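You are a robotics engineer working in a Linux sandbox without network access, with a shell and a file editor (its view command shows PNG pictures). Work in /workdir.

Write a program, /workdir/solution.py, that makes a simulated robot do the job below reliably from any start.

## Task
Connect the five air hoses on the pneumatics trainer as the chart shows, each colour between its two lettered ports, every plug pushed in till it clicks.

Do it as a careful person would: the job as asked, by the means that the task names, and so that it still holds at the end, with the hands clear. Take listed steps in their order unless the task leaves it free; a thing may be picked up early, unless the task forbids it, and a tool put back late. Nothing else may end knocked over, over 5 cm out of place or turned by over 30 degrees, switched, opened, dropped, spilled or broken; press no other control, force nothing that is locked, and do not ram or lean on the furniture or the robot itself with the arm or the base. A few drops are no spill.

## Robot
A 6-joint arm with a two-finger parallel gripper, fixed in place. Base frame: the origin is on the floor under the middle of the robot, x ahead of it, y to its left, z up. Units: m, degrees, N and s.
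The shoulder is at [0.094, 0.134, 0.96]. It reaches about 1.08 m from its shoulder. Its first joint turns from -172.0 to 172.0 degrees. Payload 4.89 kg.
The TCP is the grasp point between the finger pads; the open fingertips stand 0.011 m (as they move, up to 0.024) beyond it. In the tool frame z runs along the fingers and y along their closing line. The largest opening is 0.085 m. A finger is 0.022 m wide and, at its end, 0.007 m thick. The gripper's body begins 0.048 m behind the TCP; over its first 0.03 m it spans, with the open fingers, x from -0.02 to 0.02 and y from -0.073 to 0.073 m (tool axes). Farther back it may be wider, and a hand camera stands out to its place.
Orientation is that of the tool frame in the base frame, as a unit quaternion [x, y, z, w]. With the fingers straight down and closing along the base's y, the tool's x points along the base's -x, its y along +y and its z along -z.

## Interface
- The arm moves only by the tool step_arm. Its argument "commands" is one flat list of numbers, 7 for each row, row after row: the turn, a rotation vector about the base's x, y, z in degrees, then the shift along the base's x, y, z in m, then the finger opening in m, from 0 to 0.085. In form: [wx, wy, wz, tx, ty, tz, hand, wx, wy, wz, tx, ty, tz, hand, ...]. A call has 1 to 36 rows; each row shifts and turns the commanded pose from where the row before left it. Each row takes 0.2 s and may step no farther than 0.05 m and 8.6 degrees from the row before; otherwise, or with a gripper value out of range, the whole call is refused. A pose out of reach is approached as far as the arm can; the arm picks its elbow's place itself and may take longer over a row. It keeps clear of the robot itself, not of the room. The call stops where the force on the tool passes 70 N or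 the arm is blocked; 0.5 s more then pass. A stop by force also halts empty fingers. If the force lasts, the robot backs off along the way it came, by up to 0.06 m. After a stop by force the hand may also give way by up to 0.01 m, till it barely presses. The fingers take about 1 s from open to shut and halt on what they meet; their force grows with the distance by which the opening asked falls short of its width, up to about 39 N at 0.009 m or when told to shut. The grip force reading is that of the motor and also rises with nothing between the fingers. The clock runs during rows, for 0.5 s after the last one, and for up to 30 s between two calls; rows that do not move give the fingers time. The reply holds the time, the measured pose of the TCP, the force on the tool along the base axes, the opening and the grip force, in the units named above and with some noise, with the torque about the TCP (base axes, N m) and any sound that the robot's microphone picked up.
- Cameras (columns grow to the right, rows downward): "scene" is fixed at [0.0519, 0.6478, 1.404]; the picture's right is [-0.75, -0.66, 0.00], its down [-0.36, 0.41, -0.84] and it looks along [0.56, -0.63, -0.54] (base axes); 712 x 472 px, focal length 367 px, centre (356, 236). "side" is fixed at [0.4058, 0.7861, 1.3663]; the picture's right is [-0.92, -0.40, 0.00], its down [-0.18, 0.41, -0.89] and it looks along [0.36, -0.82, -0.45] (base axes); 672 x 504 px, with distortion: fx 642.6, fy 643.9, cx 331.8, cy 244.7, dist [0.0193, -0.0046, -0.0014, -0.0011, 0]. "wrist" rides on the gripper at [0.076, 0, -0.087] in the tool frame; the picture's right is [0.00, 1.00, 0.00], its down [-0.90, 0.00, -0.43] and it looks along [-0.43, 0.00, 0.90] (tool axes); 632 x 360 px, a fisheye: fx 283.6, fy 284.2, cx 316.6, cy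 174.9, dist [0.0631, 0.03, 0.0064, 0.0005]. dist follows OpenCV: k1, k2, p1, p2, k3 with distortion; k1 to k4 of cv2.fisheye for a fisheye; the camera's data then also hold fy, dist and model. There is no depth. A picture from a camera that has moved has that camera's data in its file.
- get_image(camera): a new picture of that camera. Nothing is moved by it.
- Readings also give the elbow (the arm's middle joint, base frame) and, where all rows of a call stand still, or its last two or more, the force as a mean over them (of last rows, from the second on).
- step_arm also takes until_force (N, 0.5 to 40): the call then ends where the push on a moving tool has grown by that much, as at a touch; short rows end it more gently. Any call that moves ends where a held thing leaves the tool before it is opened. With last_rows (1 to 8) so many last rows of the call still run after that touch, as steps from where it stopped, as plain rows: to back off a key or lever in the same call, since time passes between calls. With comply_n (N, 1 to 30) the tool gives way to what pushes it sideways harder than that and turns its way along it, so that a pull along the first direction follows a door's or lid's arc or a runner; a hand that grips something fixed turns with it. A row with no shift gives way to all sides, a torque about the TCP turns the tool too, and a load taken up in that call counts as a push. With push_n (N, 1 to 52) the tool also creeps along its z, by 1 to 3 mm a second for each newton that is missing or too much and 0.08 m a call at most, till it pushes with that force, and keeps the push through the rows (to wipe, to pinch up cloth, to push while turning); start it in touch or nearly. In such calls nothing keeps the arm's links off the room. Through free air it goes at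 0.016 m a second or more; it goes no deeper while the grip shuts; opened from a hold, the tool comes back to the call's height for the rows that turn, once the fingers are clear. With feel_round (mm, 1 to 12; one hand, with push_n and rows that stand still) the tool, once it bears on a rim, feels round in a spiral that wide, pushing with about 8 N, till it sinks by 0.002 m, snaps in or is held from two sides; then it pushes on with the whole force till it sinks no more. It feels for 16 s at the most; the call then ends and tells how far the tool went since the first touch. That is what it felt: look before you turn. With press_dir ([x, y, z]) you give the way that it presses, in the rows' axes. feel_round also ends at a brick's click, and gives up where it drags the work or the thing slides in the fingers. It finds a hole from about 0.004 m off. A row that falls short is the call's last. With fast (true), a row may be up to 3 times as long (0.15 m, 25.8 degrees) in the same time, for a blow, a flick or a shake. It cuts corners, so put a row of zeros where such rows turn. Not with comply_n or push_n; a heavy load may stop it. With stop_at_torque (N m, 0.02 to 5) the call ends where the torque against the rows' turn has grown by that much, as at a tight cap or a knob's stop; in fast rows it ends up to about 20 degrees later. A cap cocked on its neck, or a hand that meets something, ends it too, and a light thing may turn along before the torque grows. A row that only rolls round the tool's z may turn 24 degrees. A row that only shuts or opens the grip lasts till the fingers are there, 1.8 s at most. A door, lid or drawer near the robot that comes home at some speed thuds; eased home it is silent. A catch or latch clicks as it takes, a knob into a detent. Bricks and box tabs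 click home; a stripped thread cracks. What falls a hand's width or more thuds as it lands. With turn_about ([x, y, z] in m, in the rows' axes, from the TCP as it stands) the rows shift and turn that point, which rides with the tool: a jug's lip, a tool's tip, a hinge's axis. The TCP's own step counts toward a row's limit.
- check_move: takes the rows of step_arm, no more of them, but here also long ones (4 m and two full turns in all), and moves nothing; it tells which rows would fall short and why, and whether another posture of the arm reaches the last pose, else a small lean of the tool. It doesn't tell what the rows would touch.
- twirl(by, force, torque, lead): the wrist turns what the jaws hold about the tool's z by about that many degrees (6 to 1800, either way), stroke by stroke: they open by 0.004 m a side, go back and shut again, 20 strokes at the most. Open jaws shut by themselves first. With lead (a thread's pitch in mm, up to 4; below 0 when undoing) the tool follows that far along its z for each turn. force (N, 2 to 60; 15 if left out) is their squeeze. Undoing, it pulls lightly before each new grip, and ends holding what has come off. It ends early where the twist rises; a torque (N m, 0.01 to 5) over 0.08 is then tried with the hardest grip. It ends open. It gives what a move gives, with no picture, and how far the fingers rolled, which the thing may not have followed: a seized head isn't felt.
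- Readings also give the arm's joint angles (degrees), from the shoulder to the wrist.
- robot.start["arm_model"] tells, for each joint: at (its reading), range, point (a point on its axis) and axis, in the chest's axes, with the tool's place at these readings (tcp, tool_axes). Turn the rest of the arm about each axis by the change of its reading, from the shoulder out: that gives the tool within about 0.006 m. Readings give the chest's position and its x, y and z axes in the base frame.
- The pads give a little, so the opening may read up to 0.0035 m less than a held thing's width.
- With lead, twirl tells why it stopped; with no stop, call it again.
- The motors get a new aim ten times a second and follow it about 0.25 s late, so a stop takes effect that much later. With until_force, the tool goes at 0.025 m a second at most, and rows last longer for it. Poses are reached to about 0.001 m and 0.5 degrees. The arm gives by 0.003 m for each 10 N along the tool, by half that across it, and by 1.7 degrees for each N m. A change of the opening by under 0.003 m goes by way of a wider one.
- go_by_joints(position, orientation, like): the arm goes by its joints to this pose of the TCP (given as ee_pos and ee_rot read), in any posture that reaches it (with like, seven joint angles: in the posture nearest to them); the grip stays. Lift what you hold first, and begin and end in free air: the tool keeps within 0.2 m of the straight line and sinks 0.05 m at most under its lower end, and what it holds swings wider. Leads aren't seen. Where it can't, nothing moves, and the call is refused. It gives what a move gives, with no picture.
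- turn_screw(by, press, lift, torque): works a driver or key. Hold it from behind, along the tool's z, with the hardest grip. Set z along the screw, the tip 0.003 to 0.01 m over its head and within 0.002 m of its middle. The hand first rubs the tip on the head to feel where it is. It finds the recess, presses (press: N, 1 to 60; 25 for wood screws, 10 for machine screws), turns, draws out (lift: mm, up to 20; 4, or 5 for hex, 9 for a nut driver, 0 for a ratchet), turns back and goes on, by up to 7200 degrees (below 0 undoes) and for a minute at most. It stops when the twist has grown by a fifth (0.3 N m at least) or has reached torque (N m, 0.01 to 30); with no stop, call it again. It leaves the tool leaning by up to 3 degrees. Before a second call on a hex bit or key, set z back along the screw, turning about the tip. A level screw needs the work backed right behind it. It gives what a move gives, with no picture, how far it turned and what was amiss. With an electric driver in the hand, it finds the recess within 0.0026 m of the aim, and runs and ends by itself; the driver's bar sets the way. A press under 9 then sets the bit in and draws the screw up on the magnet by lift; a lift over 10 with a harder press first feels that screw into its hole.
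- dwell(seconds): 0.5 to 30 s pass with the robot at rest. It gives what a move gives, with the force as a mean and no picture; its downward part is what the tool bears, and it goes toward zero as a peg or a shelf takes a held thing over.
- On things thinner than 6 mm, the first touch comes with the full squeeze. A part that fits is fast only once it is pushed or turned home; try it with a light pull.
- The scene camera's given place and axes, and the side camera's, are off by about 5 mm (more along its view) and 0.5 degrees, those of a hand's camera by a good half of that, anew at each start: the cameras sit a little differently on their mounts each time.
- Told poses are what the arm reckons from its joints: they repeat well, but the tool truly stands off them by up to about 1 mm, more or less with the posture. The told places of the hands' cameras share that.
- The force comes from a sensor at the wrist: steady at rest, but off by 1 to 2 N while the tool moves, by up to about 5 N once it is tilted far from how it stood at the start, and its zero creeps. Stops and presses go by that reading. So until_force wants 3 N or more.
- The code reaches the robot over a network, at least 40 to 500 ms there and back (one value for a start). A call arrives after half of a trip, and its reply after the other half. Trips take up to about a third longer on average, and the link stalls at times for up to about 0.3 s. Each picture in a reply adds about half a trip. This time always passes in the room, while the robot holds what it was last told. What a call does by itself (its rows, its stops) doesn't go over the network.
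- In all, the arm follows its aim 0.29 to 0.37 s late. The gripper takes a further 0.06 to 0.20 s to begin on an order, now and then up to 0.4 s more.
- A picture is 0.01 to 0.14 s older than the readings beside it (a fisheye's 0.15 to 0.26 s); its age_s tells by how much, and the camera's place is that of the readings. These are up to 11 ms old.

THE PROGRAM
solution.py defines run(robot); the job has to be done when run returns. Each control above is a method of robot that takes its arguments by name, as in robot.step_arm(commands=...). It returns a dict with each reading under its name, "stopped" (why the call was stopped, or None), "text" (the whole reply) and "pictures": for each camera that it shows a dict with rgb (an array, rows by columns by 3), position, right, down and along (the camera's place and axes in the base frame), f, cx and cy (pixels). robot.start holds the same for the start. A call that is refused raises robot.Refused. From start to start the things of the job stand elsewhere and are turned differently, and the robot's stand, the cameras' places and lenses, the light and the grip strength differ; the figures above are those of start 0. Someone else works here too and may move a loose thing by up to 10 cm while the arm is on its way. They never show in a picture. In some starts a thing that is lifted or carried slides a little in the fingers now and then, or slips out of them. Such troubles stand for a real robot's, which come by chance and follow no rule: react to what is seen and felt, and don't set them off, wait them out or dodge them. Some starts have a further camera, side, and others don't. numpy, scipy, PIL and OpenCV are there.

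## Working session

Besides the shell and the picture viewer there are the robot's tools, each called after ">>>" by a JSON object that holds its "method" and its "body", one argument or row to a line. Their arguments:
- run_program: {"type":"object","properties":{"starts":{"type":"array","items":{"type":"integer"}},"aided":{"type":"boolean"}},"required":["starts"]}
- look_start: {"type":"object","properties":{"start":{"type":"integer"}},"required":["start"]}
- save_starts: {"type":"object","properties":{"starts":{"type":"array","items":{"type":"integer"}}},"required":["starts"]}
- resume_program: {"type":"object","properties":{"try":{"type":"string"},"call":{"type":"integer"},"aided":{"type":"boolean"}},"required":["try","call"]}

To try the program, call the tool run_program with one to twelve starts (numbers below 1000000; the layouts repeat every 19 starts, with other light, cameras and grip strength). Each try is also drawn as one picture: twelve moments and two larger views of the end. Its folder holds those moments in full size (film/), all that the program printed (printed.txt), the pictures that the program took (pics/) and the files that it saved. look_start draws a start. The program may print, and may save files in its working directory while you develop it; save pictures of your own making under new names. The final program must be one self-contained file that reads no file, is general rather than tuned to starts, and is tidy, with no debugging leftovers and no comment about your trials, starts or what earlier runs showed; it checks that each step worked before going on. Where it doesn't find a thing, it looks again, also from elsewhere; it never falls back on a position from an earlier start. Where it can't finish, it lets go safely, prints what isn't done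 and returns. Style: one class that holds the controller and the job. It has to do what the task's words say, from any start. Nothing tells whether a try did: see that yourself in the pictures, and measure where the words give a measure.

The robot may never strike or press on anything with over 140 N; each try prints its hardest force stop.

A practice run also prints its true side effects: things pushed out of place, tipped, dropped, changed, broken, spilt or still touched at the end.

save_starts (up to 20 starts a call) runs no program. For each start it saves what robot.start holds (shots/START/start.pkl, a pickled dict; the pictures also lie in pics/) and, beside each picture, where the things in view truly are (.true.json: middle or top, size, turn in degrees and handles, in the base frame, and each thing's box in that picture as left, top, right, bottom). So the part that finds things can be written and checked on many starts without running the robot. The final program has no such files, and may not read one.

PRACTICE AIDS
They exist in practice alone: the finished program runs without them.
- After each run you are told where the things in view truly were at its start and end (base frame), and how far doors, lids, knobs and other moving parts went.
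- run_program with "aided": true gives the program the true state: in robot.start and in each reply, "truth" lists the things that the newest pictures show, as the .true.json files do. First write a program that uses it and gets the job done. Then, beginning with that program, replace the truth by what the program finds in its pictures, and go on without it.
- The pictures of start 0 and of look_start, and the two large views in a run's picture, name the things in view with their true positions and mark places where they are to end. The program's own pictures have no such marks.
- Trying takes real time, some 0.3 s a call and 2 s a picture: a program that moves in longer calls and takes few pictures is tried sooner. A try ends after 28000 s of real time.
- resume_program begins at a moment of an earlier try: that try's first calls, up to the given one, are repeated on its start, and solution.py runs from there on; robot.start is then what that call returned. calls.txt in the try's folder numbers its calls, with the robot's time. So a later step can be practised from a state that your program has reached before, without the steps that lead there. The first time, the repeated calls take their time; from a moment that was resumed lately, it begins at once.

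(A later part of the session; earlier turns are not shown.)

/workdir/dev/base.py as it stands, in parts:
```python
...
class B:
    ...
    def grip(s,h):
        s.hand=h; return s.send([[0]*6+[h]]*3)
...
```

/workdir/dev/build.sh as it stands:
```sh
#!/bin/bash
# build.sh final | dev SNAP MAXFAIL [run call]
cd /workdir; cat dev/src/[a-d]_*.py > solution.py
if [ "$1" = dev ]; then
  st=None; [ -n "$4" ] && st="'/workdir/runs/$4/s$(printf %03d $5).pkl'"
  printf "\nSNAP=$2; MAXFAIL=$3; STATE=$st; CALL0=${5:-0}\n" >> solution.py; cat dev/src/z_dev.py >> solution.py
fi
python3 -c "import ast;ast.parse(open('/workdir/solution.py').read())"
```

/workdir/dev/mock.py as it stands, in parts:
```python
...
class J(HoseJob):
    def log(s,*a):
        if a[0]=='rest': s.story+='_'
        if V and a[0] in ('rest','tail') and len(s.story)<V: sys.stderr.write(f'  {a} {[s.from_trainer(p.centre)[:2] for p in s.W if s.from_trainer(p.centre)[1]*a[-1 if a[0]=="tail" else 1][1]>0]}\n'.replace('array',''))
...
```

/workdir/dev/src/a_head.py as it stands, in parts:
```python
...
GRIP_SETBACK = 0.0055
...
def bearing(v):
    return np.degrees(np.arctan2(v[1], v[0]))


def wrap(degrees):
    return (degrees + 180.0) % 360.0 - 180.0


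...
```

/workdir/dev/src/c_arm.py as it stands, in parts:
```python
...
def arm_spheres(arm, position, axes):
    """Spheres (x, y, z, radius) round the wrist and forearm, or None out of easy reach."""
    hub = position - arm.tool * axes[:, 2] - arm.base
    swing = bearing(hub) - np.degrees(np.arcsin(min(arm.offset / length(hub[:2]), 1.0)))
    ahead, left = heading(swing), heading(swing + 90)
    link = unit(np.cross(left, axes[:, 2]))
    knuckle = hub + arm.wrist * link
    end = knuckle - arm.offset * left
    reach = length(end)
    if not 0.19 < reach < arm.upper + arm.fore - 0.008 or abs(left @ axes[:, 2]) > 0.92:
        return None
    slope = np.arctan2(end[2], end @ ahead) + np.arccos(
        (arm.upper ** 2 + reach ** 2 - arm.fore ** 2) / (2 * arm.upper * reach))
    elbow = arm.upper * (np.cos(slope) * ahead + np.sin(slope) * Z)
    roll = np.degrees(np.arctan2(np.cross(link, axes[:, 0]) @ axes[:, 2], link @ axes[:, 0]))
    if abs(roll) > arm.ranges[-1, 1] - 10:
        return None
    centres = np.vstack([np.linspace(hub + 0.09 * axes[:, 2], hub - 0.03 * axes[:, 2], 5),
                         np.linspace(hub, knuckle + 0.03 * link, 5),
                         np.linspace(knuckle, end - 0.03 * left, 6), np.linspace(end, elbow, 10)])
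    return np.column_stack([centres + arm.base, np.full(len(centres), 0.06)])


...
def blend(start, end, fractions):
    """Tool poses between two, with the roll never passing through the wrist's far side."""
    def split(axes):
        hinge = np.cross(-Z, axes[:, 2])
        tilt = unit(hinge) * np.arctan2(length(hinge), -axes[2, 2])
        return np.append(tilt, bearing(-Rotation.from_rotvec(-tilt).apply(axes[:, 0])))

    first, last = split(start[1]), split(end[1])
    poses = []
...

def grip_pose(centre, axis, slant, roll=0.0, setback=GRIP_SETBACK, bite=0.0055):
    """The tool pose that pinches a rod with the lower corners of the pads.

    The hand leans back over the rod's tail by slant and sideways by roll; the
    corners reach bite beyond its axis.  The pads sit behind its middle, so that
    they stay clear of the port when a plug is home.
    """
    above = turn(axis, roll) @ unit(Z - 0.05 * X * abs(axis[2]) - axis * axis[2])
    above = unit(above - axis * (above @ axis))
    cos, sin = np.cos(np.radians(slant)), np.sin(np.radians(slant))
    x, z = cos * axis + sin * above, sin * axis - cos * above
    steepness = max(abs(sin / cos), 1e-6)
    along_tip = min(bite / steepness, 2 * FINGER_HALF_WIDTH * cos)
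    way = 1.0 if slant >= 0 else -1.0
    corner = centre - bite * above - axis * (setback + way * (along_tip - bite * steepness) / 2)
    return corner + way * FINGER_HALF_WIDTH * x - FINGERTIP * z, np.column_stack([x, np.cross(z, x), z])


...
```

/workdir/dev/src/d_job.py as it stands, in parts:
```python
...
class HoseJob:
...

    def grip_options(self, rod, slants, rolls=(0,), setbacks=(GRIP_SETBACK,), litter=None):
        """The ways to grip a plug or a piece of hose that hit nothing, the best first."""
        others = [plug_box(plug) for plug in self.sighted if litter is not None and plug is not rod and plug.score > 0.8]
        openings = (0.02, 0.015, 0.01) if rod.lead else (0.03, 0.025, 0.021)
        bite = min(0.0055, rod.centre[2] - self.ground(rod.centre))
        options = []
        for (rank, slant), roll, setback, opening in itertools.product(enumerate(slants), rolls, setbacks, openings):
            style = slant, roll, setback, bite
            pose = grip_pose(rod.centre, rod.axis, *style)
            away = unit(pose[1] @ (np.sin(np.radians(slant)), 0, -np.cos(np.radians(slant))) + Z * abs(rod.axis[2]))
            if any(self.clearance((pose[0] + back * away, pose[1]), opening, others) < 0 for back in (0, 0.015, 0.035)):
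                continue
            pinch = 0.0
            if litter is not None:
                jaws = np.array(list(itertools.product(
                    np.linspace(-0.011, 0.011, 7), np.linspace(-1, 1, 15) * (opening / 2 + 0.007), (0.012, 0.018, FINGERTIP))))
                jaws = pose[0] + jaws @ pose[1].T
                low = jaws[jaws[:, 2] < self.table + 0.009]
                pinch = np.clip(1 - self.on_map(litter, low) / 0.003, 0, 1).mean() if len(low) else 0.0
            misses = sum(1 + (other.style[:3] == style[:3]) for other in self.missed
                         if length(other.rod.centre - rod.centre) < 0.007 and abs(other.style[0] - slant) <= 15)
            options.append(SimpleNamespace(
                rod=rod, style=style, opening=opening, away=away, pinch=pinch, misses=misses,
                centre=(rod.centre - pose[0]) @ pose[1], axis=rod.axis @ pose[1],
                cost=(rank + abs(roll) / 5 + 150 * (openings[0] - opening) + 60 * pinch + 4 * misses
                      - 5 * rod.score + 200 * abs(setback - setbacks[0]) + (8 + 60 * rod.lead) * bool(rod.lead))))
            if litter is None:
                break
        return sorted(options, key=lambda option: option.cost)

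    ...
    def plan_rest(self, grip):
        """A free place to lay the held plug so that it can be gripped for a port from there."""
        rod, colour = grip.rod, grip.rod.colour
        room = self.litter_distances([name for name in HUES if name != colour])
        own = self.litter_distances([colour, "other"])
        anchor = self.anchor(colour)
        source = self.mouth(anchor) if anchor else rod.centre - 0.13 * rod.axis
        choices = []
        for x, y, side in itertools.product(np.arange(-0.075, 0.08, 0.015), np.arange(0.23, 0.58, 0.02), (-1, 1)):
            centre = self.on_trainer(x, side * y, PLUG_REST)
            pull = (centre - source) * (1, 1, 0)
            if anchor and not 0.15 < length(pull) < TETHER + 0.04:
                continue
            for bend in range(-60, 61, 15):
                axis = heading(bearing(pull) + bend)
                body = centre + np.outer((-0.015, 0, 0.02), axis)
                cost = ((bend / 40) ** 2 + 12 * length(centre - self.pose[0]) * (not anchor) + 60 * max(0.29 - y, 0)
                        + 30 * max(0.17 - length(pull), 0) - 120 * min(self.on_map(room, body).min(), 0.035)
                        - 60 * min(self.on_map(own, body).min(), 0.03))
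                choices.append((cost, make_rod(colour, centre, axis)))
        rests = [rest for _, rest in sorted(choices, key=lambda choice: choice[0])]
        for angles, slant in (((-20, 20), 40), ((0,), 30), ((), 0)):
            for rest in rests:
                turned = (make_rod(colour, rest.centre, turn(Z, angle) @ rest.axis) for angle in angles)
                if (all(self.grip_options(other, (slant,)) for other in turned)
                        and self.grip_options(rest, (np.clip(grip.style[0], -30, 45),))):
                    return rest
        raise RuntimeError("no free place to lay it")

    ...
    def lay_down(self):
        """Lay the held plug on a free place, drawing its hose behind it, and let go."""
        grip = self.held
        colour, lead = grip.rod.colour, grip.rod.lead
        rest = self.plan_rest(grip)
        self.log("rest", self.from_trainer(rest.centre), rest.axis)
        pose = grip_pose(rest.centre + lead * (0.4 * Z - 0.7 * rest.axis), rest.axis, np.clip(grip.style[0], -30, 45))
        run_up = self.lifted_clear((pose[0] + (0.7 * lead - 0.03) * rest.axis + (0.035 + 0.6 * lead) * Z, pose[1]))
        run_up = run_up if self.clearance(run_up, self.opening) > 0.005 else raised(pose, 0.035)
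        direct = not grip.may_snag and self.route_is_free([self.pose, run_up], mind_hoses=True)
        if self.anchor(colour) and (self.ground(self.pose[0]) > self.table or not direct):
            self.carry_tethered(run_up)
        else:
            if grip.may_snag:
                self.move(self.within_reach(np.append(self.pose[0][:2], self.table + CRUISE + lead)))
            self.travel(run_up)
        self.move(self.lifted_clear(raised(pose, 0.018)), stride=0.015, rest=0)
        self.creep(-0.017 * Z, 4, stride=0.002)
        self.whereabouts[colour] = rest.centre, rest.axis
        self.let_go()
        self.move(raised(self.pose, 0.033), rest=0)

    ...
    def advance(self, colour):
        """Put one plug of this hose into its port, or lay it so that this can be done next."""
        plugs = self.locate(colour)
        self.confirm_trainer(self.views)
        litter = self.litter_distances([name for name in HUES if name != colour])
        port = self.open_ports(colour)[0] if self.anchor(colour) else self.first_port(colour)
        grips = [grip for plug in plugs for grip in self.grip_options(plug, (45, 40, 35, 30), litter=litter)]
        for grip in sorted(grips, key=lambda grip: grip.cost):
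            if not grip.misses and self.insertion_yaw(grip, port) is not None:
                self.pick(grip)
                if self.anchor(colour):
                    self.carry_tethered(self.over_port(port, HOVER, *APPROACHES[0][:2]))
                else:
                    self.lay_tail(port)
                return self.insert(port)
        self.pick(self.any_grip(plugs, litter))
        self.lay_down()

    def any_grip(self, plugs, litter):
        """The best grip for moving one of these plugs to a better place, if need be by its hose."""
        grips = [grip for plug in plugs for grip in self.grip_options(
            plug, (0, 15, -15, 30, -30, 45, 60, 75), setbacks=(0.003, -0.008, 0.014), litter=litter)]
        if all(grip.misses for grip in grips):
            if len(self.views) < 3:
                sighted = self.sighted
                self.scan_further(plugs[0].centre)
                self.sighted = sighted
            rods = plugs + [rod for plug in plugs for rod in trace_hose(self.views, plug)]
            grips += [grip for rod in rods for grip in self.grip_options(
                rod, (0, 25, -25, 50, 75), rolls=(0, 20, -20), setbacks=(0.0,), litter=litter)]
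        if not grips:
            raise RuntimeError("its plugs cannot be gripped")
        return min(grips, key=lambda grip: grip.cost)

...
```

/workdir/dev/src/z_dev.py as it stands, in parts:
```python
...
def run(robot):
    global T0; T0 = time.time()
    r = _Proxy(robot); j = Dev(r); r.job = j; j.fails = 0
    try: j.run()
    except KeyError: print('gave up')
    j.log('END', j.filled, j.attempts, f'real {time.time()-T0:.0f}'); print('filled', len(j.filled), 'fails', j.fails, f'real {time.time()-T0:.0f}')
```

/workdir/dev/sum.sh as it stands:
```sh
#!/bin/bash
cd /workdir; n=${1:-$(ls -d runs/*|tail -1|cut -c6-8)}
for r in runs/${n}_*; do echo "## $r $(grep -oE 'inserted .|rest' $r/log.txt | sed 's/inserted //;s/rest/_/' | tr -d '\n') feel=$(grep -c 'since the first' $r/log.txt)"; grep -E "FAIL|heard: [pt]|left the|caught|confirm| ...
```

```bash
cd /workdir && python3 - <<'E'
p='dev/src/c_arm.py'; s=open(p).read()
s=s.replace("np.full(len(centres), 0.06)])","np.where(np.arange(len(centres)) < 2, 0.047, 0.06)])")
s=s.replace('''    def split(axes):
''','''    def split(position, axes):
''').replace('''        return np.append(tilt, bearing(-Rotation.from_rotvec(-tilt).apply(axes[:, 0])))

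    first, last = split(start[1]), split(end[1])''','''        neutral = bearing(position) - 10
        return np.append(tilt, neutral + wrap(bearing(-Rotation.from_rotvec(-tilt).apply(axes[:, 0])) - neutral))

    first, last = split(*start), split(*end)''')
s=s.replace("def grip_pose(centre, axis, slant, roll=0.0, setback=GRIP_SETBACK, bite=0.0055):","def grip_pose(centre, axis, slant, facing=1, roll=0.0, setback=GRIP_SETBACK, bite=0.0055):")
s=s.replace("np.column_stack([x, np.cross(z, x), z])","np.column_stack([x, np.cross(z, x), z]) * (facing, facing, 1)")
s=s.replace('''    they stay clear of the port when a plug is home.
''','''    they stay clear of the port when a plug is home.  The camera is on the tip's
    side, or with a facing of -1 on the tail's.
''')
open(p,'w').write(s)
p='dev/src/d_job.py'; s=open(p).read()
s=s.replace("def grip_options(self, rod, slants, rolls=(0,),","def grip_options(self, rod, slants, facing=1, rolls=(0,),")
s=s.replace("style = slant, roll, setback, bite","style = slant, facing, roll, setback, bite").replace("other.style[:3] == style[:3]","other.style[:4] == style[:4]")
s=s.replace("self.grip_options(rest, (np.clip(grip.style[0], -30, 45),))","self.grip_options(rest, (min(grip.style[0], 45),), grip.style[1])")
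s=s.replace("rest.axis, np.clip(grip.style[0], -30, 45))","rest.axis, min(grip.style[0], 45), grip.style[1])")
s=s.replace('''        grips = [grip for plug in plugs for grip in self.grip_options(
            plug, (0, 15, -15, 30, -30, 45, 60, 75), setbacks''','''        def facing(rod):
            return 1 if abs(wrap(bearing(rod.axis) - bearing(rod.centre) + 10)) > 40 else -1

        grips = [grip for plug in plugs for grip in self.grip_options(
            plug, (0, 15, -15, 30, -30, 45, 60, 75), facing(plug), setbacks''').replace("rod, (0, 25, -25, 50, 75), rolls","rod, (0, 25, -25, 50, 75), facing(rod), rolls")
open(p,'w').write(s)
p='dev/src/z_dev.py'; s=open(p).read()
s=s.replace("    except KeyError: print('gave up')\n","    except Exception: j.log('FAIL', traceback.format_exc(limit=-4, chain=False))\n")
open(p,'w').write(s)
E
(python3 dev/mock.py 0 3 17 > /tmp/a.txt 2>&1 &  python3 dev/mock.py 1 8 >/tmp/b.txt 2>&1;  wait); cat /tmp/a.txt /tmp/b.txt | tail -30 | cut -c1-220;  dev/build.sh dev 1 4
```

```text
3 [ 0.688 -0.07 ]  45J 0_ 45C 40B 45H 35D 45K 30F 45G 45A 45E {} {}  7s
17 [ 0.633 -0.015]  30_ 45J 45C 45B 45H 45D 45K 45F 45G 40A 45E {} {}  7s
8 [ 0.85  -0.059]  -15_ 45_ 45J 45_ 45C 0_ 45_ 45B 45_ -15_ -30_ 35H 0_ 45_ 45D 45_ 45K 0_ 45_ 45F 45_ 45G 0_ 45_ 45A 45_ 45E {'<genexpr>': -0.006} {'<genexpr>': 5}  26s
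```

>>> {"method": "run_program", "body": {
  "starts": [1,4,12,17],
  "aided": true
}}

```text
start 1: the program ran to its end; ended at 1056 s after 459 calls; force stops 0; side effects: none; picture: runs/014_start1/film.png
truly, at the start (base frame, m): red air hose middle [0.938, -0.164, 0.853]; red hose plug middle [0.84, -0.154, 0.856], turned -171.0 degrees; red hose plug middle [0.843, -0.194, 0.856], turned 163.0 degrees; yellow air hose middle [0.783, 0.478, 0.859]; yellow hose plug middle [0.684, 0.481, 0.856], turned 8.0 degrees; yellow hose plug middle [0.693, 0.442, 0.856], turned -150.0 degrees; blue air hose middle [0.838, -0.304, 0.853]; blue hose plug middle [0.741, -0.291, 0.856], turned -176.0 degrees; blue hose plug middle [0.744, -0.331, 0.856], turned -155.0 degrees; green air hose middle [0.874, 0.468, 0.853]; green hose plug middle [0.784, 0.508, 0.856], turned 98.0 degrees; green hose plug middle [0.775, 0.469, 0.856], turned 157.0 degrees; orange air hose middle [0.793, 0.368, 0.853]; orange hose plug middle [0.695, 0.381, 0.856], turned -174.0 degrees; orange hose plug middle [0.698, 0.341, 0.856], turned 179.0 degrees; pneumatics trainer middle [0.795, 0.096, 0.879], turned -94.0 degrees
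truly, at the end (base frame, m): red air hose middle [0.844, 0.291, 0.937]; red hose plug middle [0.763, 0.269, 0.921], turned -80.0 degrees; red hose plug middle [0.868, 0.256, 0.921], turned -34.0 degrees; yellow air hose middle [0.784, 0.14, 0.976]; yellow hose plug middle [0.759, 0.218, 0.922], turned 54.0 degrees; yellow hose plug middle [0.749, 0.095, 0.922], turned 127.0 degrees; blue air hose middle [0.807, 0.128, 0.978]; blue hose plug middle [0.864, 0.201, 0.923], turned 24.0 degrees; blue hose plug middle [0.746, 0.045, 0.921], turned 69.0 degrees; green air hose middle [0.83, 0.024, 0.954]; green hose plug middle [0.743, -0.005, 0.921], turned -5.0 degrees; green hose plug middle [0.855, 0.096, 0.921], turned 24.0 degrees; orange air hose middle [0.817, -0.065, 0.935]; orange hose plug middle [0.738, -0.055, 0.922], turned -155.0 degrees; orange hose plug middle [0.846, -0.033, 0.921], turned 40.0 degrees; pneumatics trainer middle [0.795, 0.096, 0.879], turned -94.0 degrees
truly, parts that move: lid stopper turns from 0 (shut) to 80 (open) degrees: 0 at the start, 0 to 0 on the way, 0 at the end
green hose: the fingers met something beside the plug; trying again
All five hoses are connected.
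filled 10 fails 1 real 1318

start 4: the program ran to its end; ended at 1064 s after 423 calls; force stops 0; side effects: none; picture: runs/014_start4/film.png
truly, at the start (base frame, m): red air hose middle [0.835, -0.254, 0.853]; red hose plug middle [0.735, -0.254, 0.856], turned -174.0 degrees; red hose plug middle [0.746, -0.292, 0.856], turned -161.0 degrees; yellow air hose middle [0.957, 0.315, 0.853]; yellow hose plug middle [0.863, 0.347, 0.856], turned 174.0 degrees; yellow hose plug middle [0.858, 0.307, 0.856], turned 167.0 degrees; blue air hose middle [0.922, -0.406, 0.853]; blue hose plug middle [0.841, -0.35, 0.856], turned 157.0 degrees; blue hose plug middle [0.826, -0.387, 0.856], turned 178.0 degrees; green air hose middle [0.954, 0.397, 0.853]; green hose plug middle [0.866, 0.441, 0.856], turned 155.0 degrees; green hose plug middle [0.856, 0.402, 0.856], turned 152.0 degrees; orange air hose middle [0.883, 0.269, 0.853]; orange hose plug middle [0.786, 0.287, 0.856], turned -177.0 degrees; orange hose plug middle [0.787, 0.247, 0.856], turned 175.0 degrees; pneumatics trainer middle [0.786, -0.006, 0.879], turned -95.0 degrees
truly, at the end (base frame, m): red air hose middle [0.836, 0.181, 0.937]; red hose plug middle [0.86, 0.153, 0.921], turned -35.0 degrees; red hose plug middle [0.756, 0.166, 0.921], turned 133.0 degrees; yellow air hose middle [0.768, 0.039, 0.945]; yellow hose plug middle [0.752, 0.117, 0.921], turned -6.0 degrees; yellow hose plug middle [0.742, -0.007, 0.922], turned 116.0 degrees; blue air hose middle [0.798, 0.039, 0.939]; blue hose plug middle [0.856, 0.098, 0.921], turned -4.0 degrees; blue hose plug middle [0.737, -0.057, 0.921], turned 149.0 degrees; green air hose middle [0.783, -0.02, 0.942];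 green hose plug middle [0.847, -0.007, 0.923], turned -108.0 degrees; green hose plug middle [0.733, -0.107, 0.921], turned -5.0 degrees; orange air hose middle [0.819, -0.173, 0.968]; orange hose plug middle [0.835, -0.136, 0.921], turned 40.0 degrees; orange hose plug middle [0.729, -0.157, 0.921], turned 70.0 degrees; pneumatics trainer middle [0.786, -0.006, 0.879], turned -95.0 degrees
All five hoses are connected.
filled 10 fails 0 real 1294

start 12: the program ran to its end; ended at 1063 s after 453 calls; force stops 0; side effects: none; picture: runs/014_start12/film.png
truly, at the start (base frame, m): red air hose middle [0.877, -0.363, 0.853]; red hose plug middle [0.779, -0.364, 0.856], turned -164.0 degrees; red hose plug middle [0.787, -0.403, 0.857], turned -167.0 degrees; yellow air hose middle [0.883, 0.192, 0.854]; yellow hose plug middle [0.803, 0.252, 0.856], turned -103.0 degrees; yellow hose plug middle [0.787, 0.214, 0.857], turned -26.0 degrees; blue air hose middle [0.723, -0.387, 0.853]; blue hose plug middle [0.635, -0.358, 0.856], turned 139.0 degrees; blue hose plug middle [0.657, -0.392, 0.856], turned -60.0 degrees; green air hose middle [0.766, 0.268, 0.853]; green hose plug middle [0.692, 0.332, 0.856], turned 150.0 degrees; green hose plug middle [0.673, 0.297, 0.856], turned 134.0 degrees; orange air hose middle [0.782, 0.174, 0.853]; orange hose plug middle [0.683, 0.178, 0.856], turned -151.0 degrees; orange hose plug middle [0.69, 0.139, 0.856], turned 175.0 degrees
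truly, at the end (base frame, m): red air hose middle [0.788, 0.101, 0.951]; red hose plug middle [0.704, 0.068, 0.921], turned -75.0 degrees; red hose plug middle [0.808, 0.062, 0.921], turned -30.0 degrees; yellow air hose middle [0.702, -0.073, 0.94]; yellow hose plug middle [0.703, 0.017, 0.922], turned 29.0 degrees; yellow hose plug middle [0.703, -0.107, 0.923], turned 87.0 degrees; blue air hose middle [0.754, -0.059, 0.939]; blue hose plug middle [0.808, 0.007, 0.922], turned 2.0 degrees; blue hose plug middle [0.703, -0.157, 0.921], turned 94.0 degrees; green air hose middle [0.751, -0.116, 0.951]; green hose plug middle [0.808, -0.098, 0.921], turned -179.0 degrees; green hose plug middle [0.702, -0.207, 0.922], turned 29.0 degrees; orange air hose middle [0.791, -0.275, 0.95]; orange hose plug middle [0.807, -0.228, 0.921], turned 50.0 degrees; orange hose plug middle [0.702, -0.257, 0.922], turned 45.0 degrees; pneumatics trainer middle [0.748, -0.102, 0.879], turned -90.0 degrees
blue hose: the plug did not click into port H; trying again
All five hoses are connected.
filled 10 fails 1 real 1454

start 17: the program ran to its end; ended at 805 s after 369 calls; force stops 0; side effects: none; picture: runs/014_start17/film.png
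truly, at the start (base frame, m): red air hose middle [0.797, -0.282, 0.853]; red hose plug middle [0.701, -0.262, 0.856], turned -177.0 degrees; red hose plug middle [0.7, -0.302, 0.856], turned 158.0 degrees; yellow air hose middle [0.695, 0.33, 0.853]; yellow hose plug middle [0.598, 0.35, 0.856], turned 177.0 degrees; yellow hose plug middle [0.598, 0.31, 0.856], turned 171.0 degrees; blue air hose middle [0.656, -0.397, 0.853]; blue hose plug middle [0.581, -0.334, 0.856], turned 151.0 degrees; blue hose plug middle [0.562, -0.369, 0.856], turned 173.0 degrees; green air hose middle [0.762, 0.378, 0.853]; green hose plug middle [0.684, 0.437, 0.856], turned 166.0 degrees; green hose plug middle [0.673, 0.413, 0.856], turned 107.0 degrees; orange air hose middle [0.661, 0.256, 0.853]; orange hose plug middle [0.564, 0.272, 0.856], turned -176.0 degrees; orange hose plug middle [0.565, 0.232, 0.856], turned 177.0 degrees
truly, at the end (base frame, m): red air hose middle [0.669, 0.195, 0.965]; red hose plug middle [0.588, 0.155, 0.921], turned -73.0 degrees; red hose plug middle [0.693, 0.158, 0.921], turned -25.0 degrees; yellow air hose middle [0.636, 0.041, 0.973]; yellow hose plug middle [0.6, -0.019, 0.922], turned -56.0 degrees; yellow hose plug middle [0.592, 0.105, 0.921], turned 4.0 degrees; blue air hose middle [0.665, 0.009, 0.98]; blue hose plug middle [0.697, 0.102, 0.921], turned 5.0 degrees; blue hose plug middle [0.604, -0.069, 0.921], turned 109.0 degrees; green air hose middle [0.685, -0.065, 0.935]; green hose plug middle [0.607, -0.119, 0.921], turned 4.0 degrees; green hose plug middle [0.704, -0.002, 0.922], turned 34.0 degrees; orange air hose middle [0.675, -0.147, 0.924]; orange hose plug middle [0.61, -0.169, 0.921], turned -128.0 degrees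; orange hose plug middle [0.713, -0.132, 0.921], turned 49.0 degrees; pneumatics trainer middle [0.645, -0.011, 0.879], turned -86.0 degrees
All five hoses are connected.
filled 10 fails 0 real 1017
```

```bash
cd /workdir; dev/sum.sh
```

```text
## runs/014_start1 __JCBHDK_FG_A_E feel=3
[68 124s] !!! FAIL the fingers met something beside the plug
[439 1018s] confirm 0.6666666666666666 6
[459 1056s] inspect [ 0.0002 -0.0003  0.0007  0.0374] 22
## runs/014_start12 JCB_HD_KFG_AE feel=10
[195 450s] !!! FAIL the plug did not click into port H
[209 480s] inspect [0.0001 0.0001 0.0005 0.1588] 16
[433 1025s] confirm 0.5 6
[453 1063s] inspect [0.0007 0.0002 0.0006 0.1866] 22
## runs/014_start17 _JCBHDKFGAE feel=0
[348 767s] confirm 0.6666666666666666 6
[369 805s] inspect [0.0007 0.0001 0.0002 0.1085] 19
## runs/014_start4 _JC_B_H_DK_FGAE feel=3
[265 668s] confirm 0.6 5
[423 1064s] inspect [ 0.0006 -0.0001  0.0002  0.0516] 21
```

```bash
cd /workdir && wc -l dev/src/*.py && cat dev/build.sh && cat dev/sum.sh && cat dev/src/a_head.py
```

```text
   96 dev/src/a_head.py
  377 dev/src/b_vision.py
  126 dev/src/c_arm.py
  831 dev/src/d_job.py
   59 dev/src/z_dev.py
 1489 total
#!/bin/bash
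# build.sh final | dev SNAP MAXFAIL [run call]
cd /workdir; cat dev/src/[a-d]_*.py > solution.py
if [ "$1" = dev ]; then
  st=None; [ -n "$4" ] && st="'/workdir/runs/$4/s$(printf %03d $5).pkl'"
  printf "\nSNAP=$2; MAXFAIL=$3; STATE=$st; CALL0=${5:-0}\n" >> solution.py; cat dev/src/z_dev.py >> solution.py
fi
python3 -c "import ast;ast.parse(open('/workdir/solution.py').read())"
#!/bin/bash
cd /workdir; n=${1:-$(ls -d runs/*|tail -1|cut -c6-8)}
for r in runs/${n}_*; do echo "## $r $(grep -oE 'inserted .|rest' $r/log.txt | sed 's/inserted //;s/rest/_/' | tr -d '\n') feel=$(grep -c 'since the first' $r/log.txt)"; grep -E "FAIL|heard: [pt]|left the|caught|confirm|inspect|short" $r/log.txt | cut -c1-130; done
"""Connect the five air hoses of the pneumatics trainer as its chart shows.

The wrist camera finds the trainer, reads the chart and locates the plugs.  A
lying plug is gripped with the hand leaning over its hose, so that it can be
turned upright and pushed into its port with the hand leaning the other way.
While the first plug of a hose goes to its port, the other end is laid out on
free table, from where it is picked up in turn.
"""
import itertools
from types import SimpleNamespace

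import cv2
import numpy as np
from scipy import ndimage
from scipy.optimize import least_squares
from scipy.spatial.transform import Rotation

X, Y, Z = np.eye(3)
HAND_DOWN = np.diag([-1.0, 1.0, -1.0])
CAMERA_IN_HAND = np.array([0.076, 0.0, -0.087])
FINGERTIP = 0.024
FINGER_HALF_WIDTH = 0.011
WIDE_OPEN = 0.085

HUES = {"red": (-20, 12), "yellow": (35, 68), "blue": (195, 240),
        "green": (80, 145), "orange": (12, 35)}

# A plug, along its axis from the middle of its six-sided body toward its tip.
PLUG_RADIUS = 0.007
PLUG_REST = 0.0065
BODY_END = 0.013
PLUG_END = 0.023
GRIP_SETBACK = 0.0055
MARKS = np.array([-0.0232, -0.013, 0.0142])  # where its hose and its body seem to end

# The trainer's frame: on the table under its middle, x to its back, y to its left.
BOARD = (0.111, 0.211, 0.012)
PORT_HEIGHT = 0.058
RING_RADIUS = 0.007
RING_HALF_HEIGHT = 0.002
SEAT = RING_HALF_HEIGHT + BODY_END + 0.0005  # from a ring's middle to that of the plug in it
PORTS = {"A": (0.06, 0.165), "B": (0.06, 0.11), "C": (0.06, 0.005), "D": (0.06, -0.125),
         "E": (-0.045, 0.17), "F": (-0.045, 0.12), "G": (-0.045, -0.005),
         "H": (-0.045, -0.055), "J": (-0.045, -0.105), "K": (-0.045, -0.155)}
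BACK_ROW, FRONT_ROW = "ABCD", "EFGHJK"
PLAIN_RINGS = "CDEFGHJK"  # A and B are blue on a blue block


# ------------------------------------------------------------------ geometry

def unit(v):
    v = np.asarray(v, float)
    return v / np.maximum(np.linalg.norm(v, axis=-1, keepdims=True), 1e-12)


def length(v):
    return np.linalg.norm(v, axis=-1)


def dot(a, b):
    return np.sum(a * b, axis=-1, keepdims=True)


def turn(axis, degrees):
    return Rotation.from_rotvec(unit(axis) * np.radians(degrees)).as_matrix()


def heading(degrees):
    return turn(Z, degrees) @ X


def bearing(v):
    return np.degrees(np.arctan2(v[1], v[0]))


def wrap(degrees):
    return (degrees + 180.0) % 360.0 - 180.0


def hand_axes(yaw, lean):
    """Fingers down, swung forward by lean and then turned about the vertical."""
    return turn(Z, yaw) @ turn(Y, -lean) @ HAND_DOWN


def make_rod(colour, centre, axis, score=1.0, lead=0.0):
    """A plug, or with lead a piece of hose that far behind its plug; axis points to the tip."""
    return SimpleNamespace(colour=colour, centre=centre, axis=axis, score=score, lead=lead, level=False)


def sphere_points(count):
    height = 1 - (2 * np.arange(count) + 1) / count
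    angle = np.arange(count) * np.pi * (3 - np.sqrt(5))
    across = np.sqrt(1 - height ** 2)
    return np.column_stack([across * np.cos(angle), across * np.sin(angle), height])
```

```bash
cd /workdir && cat dev/src/b_vision.py
```

```text
# -------------------------------------------------------------------- vision

def make_view(picture, mount):
    """A white-balanced picture with its colour masks and its camera."""
    rgb = cv2.GaussianBlur(picture["rgb"].astype(np.float32) / 255, (0, 0), 0.6)
    hsv = cv2.cvtColor(rgb, cv2.COLOR_RGB2HSV)
    grey = (hsv[..., 1] < 0.25) & (hsv[..., 2] > 0.35) & (hsv[..., 2] < 0.97)
    white = np.median(rgb[grey], axis=0) if grey.any() else np.full(3, 0.6, np.float32)
    rgb *= white.mean() / white
    hue, saturation, value = cv2.split(cv2.cvtColor(rgb, cv2.COLOR_RGB2HSV))
    hue = (hue + 60) % 360 - 60
    chroma = saturation * value
    coloured = (saturation > 0.17) & (chroma > 0.085)
    view = SimpleNamespace(picture=picture, size=np.array(rgb.shape[1::-1]), rgb=rgb,
                           mask={}, tint={})
    nearby = np.ones((7, 7), np.uint8)
    for colour, (low, high) in HUES.items():
        own = coloured & (hue >= low) & (hue < high)
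        strongest = cv2.dilate(chroma * own, nearby)
        limit = np.where(saturation > 0.55, 0.35, 0.5) * strongest
        view.mask[colour] = (own & (chroma > limit)).astype(np.float32)
        view.tint[colour] = chroma * ((strongest > 0) & (own | ~coloured))
    view.dark = np.clip((0.75 - value / white.mean()) / 0.3, 0, 1) * (sum(view.mask.values()) == 0)
    relief = cv2.morphologyEx(value, cv2.MORPH_GRADIENT, np.ones((3, 3), np.uint8))
    view.mask["other"] = (relief > 0.1 * white.mean()).astype(np.float32)
    view.focal = np.array([picture["f"], picture.get("fy", picture["f"])], float)
    view.centre = np.array([picture["cx"], picture["cy"]], float)
    view.lens = np.append(np.asarray(picture["dist"], float)[3::-1], 1.0)
    place_camera(view, mount)
    return view


def place_camera(view, mount):
    """Correct the told camera pose by mount: a turn and a shift in the camera's axes."""
    told = np.column_stack([view.picture[key] for key in ("right", "down", "along")])
    view.axes = told @ Rotation.from_rotvec(mount[:3]).as_matrix()
    view.origin = np.asarray(view.picture["position"], float) + told @ mount[3:]


def project(view, points):
    local = (points - view.origin) @ view.axes
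    angle = np.minimum(np.arctan2(length(local[..., :2]), local[..., 2]), 1.5)
    radius = angle * np.polyval(view.lens, angle ** 2)
    return view.centre + view.focal * unit(local[..., :2]) * radius[..., None]


def rays(view, pixels):
    flat = (np.asarray(pixels, float) - view.centre) / view.focal
    angles = np.linspace(0, 1.5, 600)
    angle = np.interp(length(flat), angles * np.polyval(view.lens, angles ** 2), angles)[..., None]
    return np.concatenate([unit(flat) * np.sin(angle), np.cos(angle)], axis=-1) @ view.axes.T


def sample(image, pixels):
    return ndimage.map_coordinates(image, [pixels[..., 1], pixels[..., 0]], order=1)


def in_sight(view, points):
    """Whether points are inside the picture and not behind the open fingers."""
    pixels = project(view, points)
    across, down = np.moveaxis((pixels - view.centre) / view.focal, -1, 0)
    across = np.abs(across)
    hidden = (down > 0.53) | ((down > 0.12) & (across > 0.3) & (across < 0.32 + 1.15 * down))
    return np.all((pixels > 4) & (pixels < view.size - 5), axis=-1) & ~hidden


def blobs(view, colour, fill=False):
    """Rays to the thick places of one colour, and their radii as angles."""
    mask = view.mask[colour] > 0
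    if fill:
        mask = ndimage.binary_fill_holes(mask)
    depth = cv2.distanceTransform(mask.astype(np.uint8), cv2.DIST_L2, 5)
    smooth = cv2.GaussianBlur(depth, (0, 0), 2.5)
    thickest = ndimage.maximum_filter(depth, 3)
    rows, columns = np.nonzero((smooth >= ndimage.maximum_filter(smooth, 7)) & (thickest > 2.5))
    return rays(view, np.column_stack([columns, rows])), thickest[rows, columns] / view.focal[0]


def spots(views, colour, smallest, largest, fill=False):
    """Points in space where two views agree on a blob of this colour and radius."""
    seen = [(view.origin,) + blobs(view, colour, fill) for view in views]
    found = []
    for (eye_a, rays_a, sizes_a), (eye_b, rays_b, sizes_b) in itertools.combinations(seen, 2):
        a, b, base = rays_a[:, None], rays_b[None], eye_b - eye_a
        cosine = dot(a, b)
        spread = np.maximum(1 - cosine ** 2, 1e-6)
        reach_a = (dot(base, a) - cosine * dot(base, b)) / spread
        reach_b = (cosine * dot(base, a) - dot(base, b)) / spread
        on_a, on_b = eye_a + reach_a * a, eye_b + reach_b * b
        radii = np.stack([reach_a[..., 0] * sizes_a[:, None], reach_b[..., 0] * sizes_b[None]])
        miss = length(on_a - on_b)
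        good = (miss < 0.009) & (spread[..., 0] > 0.01)
        good &= np.all((radii > smallest) & (radii < largest), axis=0)
        found += zip(miss[good], (on_a + on_b)[good] / 2)
    kept = []
    for _, point in sorted(found, key=lambda item: item[0]):
        if all(length(point - other) > 0.008 for other in kept):
            kept.append(point)
    return np.reshape(kept, (-1, 3))


def outline(view, centre, axis, radius, half_length, stations):
    """Points on a cylinder's outline as the view sees it, and their outward directions.

    Each point of the second half lies opposite its mate in the first.
    """
    sight = unit(centre - view.origin)
    side = unit(np.cross(axis, sight))
    along = np.cross(sight, side)
    deep = np.cross(side, axis) * (1 if np.cross(side, axis) @ along > 0 else -1)
    angles = np.radians([-55, -33, -11, 11, 33, 55])[:, None]
    end = half_length * axis + radius * (np.cos(angles) * deep + np.sin(angles) * side)
    shaft = np.asarray(stations)[:, None] * axis
    outward = np.vstack([unit(np.cos(angles) * along + np.sin(angles) * side * abs(axis @ sight)),
                         np.tile(side, (len(shaft), 1))])
    offsets = np.vstack([end, shaft + radius * side, -end, shaft - radius * side])
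    return centre + offsets, np.vstack([outward, -outward])


def find_edges(view, image, points, outward, span):
    """Where image falls off near each point: pixels, edge normals, and which are clear."""
    pixels = project(view, points)
    stride = project(view, points + outward * span) - pixels
    normals = unit(stride)
    steps = np.arange(-1, 1.001, 0.05) * (np.median(length(stride)) + 1.0)
    line = pixels[:, None] + normals[:, None] * steps[:, None]
    fall = sample(image, line - normals[:, None]) - sample(image, line + normals[:, None])
    peak, best = fall.max(axis=1), fall.argmax(axis=1)
    weight = np.clip(fall - 0.6 * peak[:, None], 0, None) * (np.abs(steps - steps[best, None]) < 2.5)
    shift = (weight @ steps) / np.maximum(weight.sum(axis=1), 1e-9)
    clear = (peak > 0.03) & (best > 0) & (best < len(steps) - 1)
    return pixels + normals * shift[:, None], normals, clear


def plug_likeness(view, colour, centres, axes):
    """How well plugs at these poses match a view; about 1 for a true one."""
    centres, axes = np.broadcast_arrays(centres, axes)
    sight = unit(centres - view.origin)
    side = unit(np.cross(axes, sight))
    beyond = np.cross(sight, side) * (PLUG_RADIUS * np.abs(dot(axes, sight)) + 0.002)

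    def share(image, stations, offsets, past_end=0.0):
        s, t = (np.array(list(itertools.product(stations, offsets))).T / 1000)[..., None]
        points = (centres[:, None] + s * axes[:, None] + t * side[:, None]
                  + past_end * np.sign(s) * beyond[:, None])
        return sample(image, project(view, points)).mean(axis=1)

    mask = view.mask[colour]
    return (0.75 * share(mask, (-11.5, -6, 0, 6, 11.5), (-5, 0, 5))
            - 0.5 * share(mask, (-12, -6, 0, 6, 12), (-9.5, 9.5))
            - 0.3 * share(mask, (-13, 13), (-4, 0, 4), past_end=1.0)
            + 0.25 * share(view.dark, (-16.5, -18.5, -20.5), (-1, 1))
            - 0.1 * share(view.dark, (16.5, 18.5, 20.5), (-1, 1))
            + 0.1 * share(mask, (-26, -29, -32), (0,)))


def plug_score(views, colour, centres, axes):
    return np.mean([plug_likeness(view, colour, centres, axes) for view in views], axis=0)


def search_plug(views, colour, centre):
    """The best matching plug pose near a point, with its score."""
    random = np.random.default_rng(0)
    axes = sphere_points(300)
    centres = np.tile(centre, (len(axes), 1))
    for spread in (1.0, 0.8, 0.6, 0.4, 0.25, 0.0):
        scores = plug_score(views, colour, centres, axes)
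        best = np.argsort(-scores)[:12]
        if spread == 0 or scores[best[0]] < 0.15:
            break
        shake = random.normal(size=(2, 240, 3)) * spread
        shake[:, :12] = 0
        centres = np.tile(centres[best], (20, 1)) + 0.003 * shake[0]
        axes = unit(np.tile(axes[best], (20, 1)) + 0.2 * shake[1])
    return centres[best[0]], axes[best[0]], scores[best[0]]


def fit_plug(views, colour, centre, axis, slack=0.01, swing=0.5):
    """Refine a plug's pose on its body's outline; slack and swing say how unsure it is."""
    sideways = np.linalg.svd(axis[None])[2][1:]
    stations = np.linspace(-0.01, 0.01, 7)

    def pose(change):
        return centre + change[:3], unit(axis + change[3:] @ sideways)

    def contour(view, change):
        return outline(view, *pose(change), PLUG_RADIUS, BODY_END, stations)

    def misfit(change, edges):
        misses = []
        for view, (pixels, normals, clear) in zip(views, edges):
            gaps = dot(project(view, contour(view, change)[0]) - pixels, normals).reshape(2, -1)
            misses.append((gaps[0] - gaps[1])[clear.reshape(2, -1).all(axis=0)])
        misses = np.concatenate(misses)
        misses = np.sign(misses) * np.sqrt(4 * np.log1p(misses ** 2 / 4))
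        return np.concatenate([misses, change[:3] / slack, change[3:] / swing])

    change = np.zeros(5)
    for span in (0.003, 0.002, 0.0015):
        edges = [find_edges(view, view.tint[colour], *contour(view, change), span) for view in views]
        change = least_squares(misfit, change, args=(edges,), x_scale=[1e-3] * 3 + [0.05] * 2,
                               max_nfev=8).x
    return pose(change)


def find_plugs(views, colour, allowed):
    """The plugs of one colour that the views show at allowed points, the surest first."""
    plugs = []
    for point in spots(views, colour, 0.0045, 0.017):
        seeing = [view for view in views if in_sight(view, point)]
        if len(seeing) < 2 or not allowed(point):
            continue
        if any(length(point - plug.centre) < 0.011 and plug.score > 0.8 for plug in plugs):
            continue
        centre, axis, score = search_plug(seeing, colour, point)
        if score > 0.62:
            centre, axis = fit_plug(seeing, colour, centre, axis)
            plugs.append(make_rod(colour, centre, axis, score))
    kept = []
    for plug in sorted(plugs, key=lambda plug: -plug.score):
        if allowed(plug.centre) and all(length(plug.centre - other.centre) > 0.012 for other in kept):
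            kept.append(plug)
    return kept[:2]


def trace_hose(views, plug):
    """Pieces of the hose behind a plug, as far as the views agree on its course."""
    images = [cv2.GaussianBlur(view.mask[plug.colour], (0, 0), 1.3) for view in views]
    directions, step = sphere_points(500), 0.007
    paths = plug.centre - np.outer((PLUG_END - step, PLUG_END), plug.axis)[None]
    scores, shown = np.zeros(1), np.ones((1, 2))
    for _ in range(11):
        straightness = unit(paths[:, -1] - paths[:, -2]) @ directions.T
        parent, choice = np.nonzero(straightness > 0.8)
        ends = paths[parent, -1] + step * directions[choice]
        seen = np.mean([sample(image, project(view, ends)) for view, image in zip(views, images)], axis=0)
        scores = scores[parent] + seen + 2 * straightness[parent, choice]
        best = np.argsort(-scores)[:60]
        paths = np.concatenate([paths[parent], ends[:, None]], axis=1)[best]
        scores, shown = scores[best], np.column_stack([shown[parent], seen])[best]
    path = paths[0]
    return [make_rod(plug.colour, path[k], unit(path[k - 1] - path[k + 1]), lead=PLUG_END + (k - 1) * step)
            for k in range(3, len(path) - 1, 2) if shown[0, k - 1:k + 2].mean() > 0.55]


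def ring_centres(pose, names):
    """The middles of the named ports' rings for a trainer pose (x, y, z, yaw)."""
    local = np.array([PORTS[name] + (PORT_HEIGHT - RING_HALF_HEIGHT,) for name in names])
    return pose[:3] + local @ turn(Z, pose[3]).T


def match_ports(points):
    """The trainer pose that puts most ports on these points, or None."""
    model = ring_centres(np.zeros(4), PORTS)
    best, best_score = None, 3.5
    for first, second in itertools.combinations(points, 2):
        span = second - first
        for a, b in itertools.permutations(model, 2):
            if length(b - a) < 0.15 or abs(length(b - a) - length(span)) > 0.008 or abs(span[2]) > 0.015:
                continue
            yaw = wrap(bearing(span) - bearing(b - a))
            pose = np.append((first + second) / 2 - turn(Z, yaw) @ (a + b) / 2, yaw)
            gaps = length(ring_centres(pose, PORTS)[:, None] - points).min(axis=1)
            score = np.clip(1 - (gaps / 0.012) ** 2, 0, None).sum()
            if score > best_score:
                best, best_score = pose, score
    return best


def ring_pixel(view, centre):
    """Where the view shows the port ring expected at centre, or None."""
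    if not in_sight(view, centre):
        return None
    reach = length(centre - view.origin)
    for span in (0.006, 0.003, 0.002):
        points, outward = outline(view, centre, Z, RING_RADIUS, RING_HALF_HEIGHT, (-0.001, 0, 0.001))
        pixels, normals, clear = find_edges(view, view.tint["blue"], points, outward, span)
        if clear.sum() < 14:
            return None
        gaps = dot(pixels - project(view, points), normals)[clear, 0]
        terms = np.column_stack([normals[clear], np.ones(clear.sum())])
        change = np.linalg.lstsq(terms, gaps, rcond=None)[0]
        pixel = project(view, centre) + change[:2]
        centre = view.origin + reach * rays(view, pixel)
    round_enough = np.std(gaps - terms @ change) < 0.6 and abs(change[2]) < 1.5
    return pixel if round_enough and in_sight(view, points).all() else None


def seated_pixel(view, colour, centre):
    """Where the view shows the upright plug expected at centre, or None."""
    if not in_sight(view, centre):
        return None
    centre, axis = fit_plug([view], colour, centre, -Z, slack=0.005, swing=0.03)
    return project(view, centre) if plug_score([view], colour, centre[None], axis[None])[0] > 0.7 else None


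def fit_trainer(views, pose, mount, calibrate, filled=()):
    """Refine the trainer's pose on its rings and seated plugs, and with calibrate the camera's mount too.

    Returns the pose, the mount and how many sightings agree with them.
    """
    names = [name for name in PORTS if name in PLAIN_RINGS or name in filled]

    def landmarks(values):
        return ring_centres(values[:4], names) + np.outer([name in filled for name in names], SEAT * Z)

    doubt = np.array([0.006] * 3 + [0.004] * 3) * (5.0 if calibrate else 1e-3)

    def misfit(values, sightings):
        for view in views:
            place_camera(view, values[4:])
        centres = landmarks(values)
        gaps = [project(view, centres[ring]) - pixel for view, ring, pixel in sightings]
        return np.concatenate(gaps + [(values[4:] - mount) / doubt])

    values, agreeing = np.concatenate([pose, mount]), 0
    for _ in range(3):
        sightings = [(view, ring, seated_pixel(view, filled[name], centre) if name in filled else ring_pixel(view, centre))
                     for view in views for ring, (name, centre) in enumerate(zip(names, landmarks(values)))]
        sightings = [sighting for sighting in sightings if sighting[2] is not None]
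        if len(sightings) < 4:
            return pose, mount, 0
        values = least_squares(misfit, values, args=(sightings,), loss="soft_l1", f_scale=0.5,
                               x_scale=[1e-3] * 3 + [0.3] + [1e-3] * 6).x
        agreeing = np.sum(length(misfit(values, sightings)[:-6].reshape(-1, 2)) < 1.5)
    return values[:4], values[4:], agreeing


def read_dots(dots):
    """The chart's circuit from (colour, point) dots in the trainer's frame, or None.

    Returns the two ports of each colour, and each port's dot.
    """
    points = np.reshape([point for _, point in dots], (-1, 3))
    on_sheet = np.zeros(len(points), bool)
    for a, b, c in itertools.combinations(points, 3):
        normal = np.cross(b - a, c - a)
        if length(normal) > 0.008 and abs(unit(normal)[0]) > 0.6:
            near = np.abs((points - a) @ unit(normal)) < 0.01
            on_sheet = near if near.sum() > on_sheet.sum() else on_sheet
    dots, named = list(itertools.compress(dots, on_sheet)), {}
    for names in (FRONT_ROW, BACK_ROW):
        rows = [[item for item in dots if abs(item[1][2] - point[2]) < 0.008] for _, point in dots]
        row = max(rows, key=len, default=[])
        if len(row) != len(names):
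            return None
        named.update(zip(names, sorted(row, key=lambda item: -item[1][1])))
        dots = [item for item in dots if item[1][2] > row[0][1][2] + 0.05]
    circuit = {colour: [name for name in named if named[name][0] == colour] for colour in HUES}
    if any(len(ports) != 2 for ports in circuit.values()):
        return None
    return circuit, {name: point for name, (_, point) in named.items()}


def plug_marks(view, colour, centre, axis):
    """Where along this line a held plug's hose ends and its body begins and ends, or None."""
    stations = np.arange(-0.045, 0.035, 0.0001)
    side = unit(np.cross(axis, centre - view.origin))
    strip = project(view, centre + stations[:, None] * axis + np.linspace(-1e-3, 1e-3, 5)[:, None, None] * side)
    mix = np.cos(np.radians(np.mean(HUES[colour]) - np.array([0, 120, 240])))
    profile = sample(view.rgb @ mix, strip).mean(axis=0)
    slope = ndimage.gaussian_filter1d(profile, 4, order=1)
    pattern = ((-PLUG_END, -1), (-BODY_END, 1), (BODY_END, -1))
    shifts = np.arange(-0.013, 0.013, 0.0002)
    strengths = [np.interp(station + shifts, stations, ndimage.maximum_filter1d(sign * slope, 21))
                 for station, sign in pattern]
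    match = np.cbrt(np.prod(np.clip(strengths, 0, None), axis=0))
    if match.max() < 0.001:
        return None
    marks = []
    for station, sign in pattern:
        rise = sign * slope * (np.abs(stations - station - shifts[match.argmax()]) < 0.003)
        weight = np.clip(rise - 0.6 * rise.max(), 0, None) * (np.abs(stations - stations[rise.argmax()]) < 0.0015)
        marks.append(stations @ weight / weight.sum())
    return np.array(marks)
```

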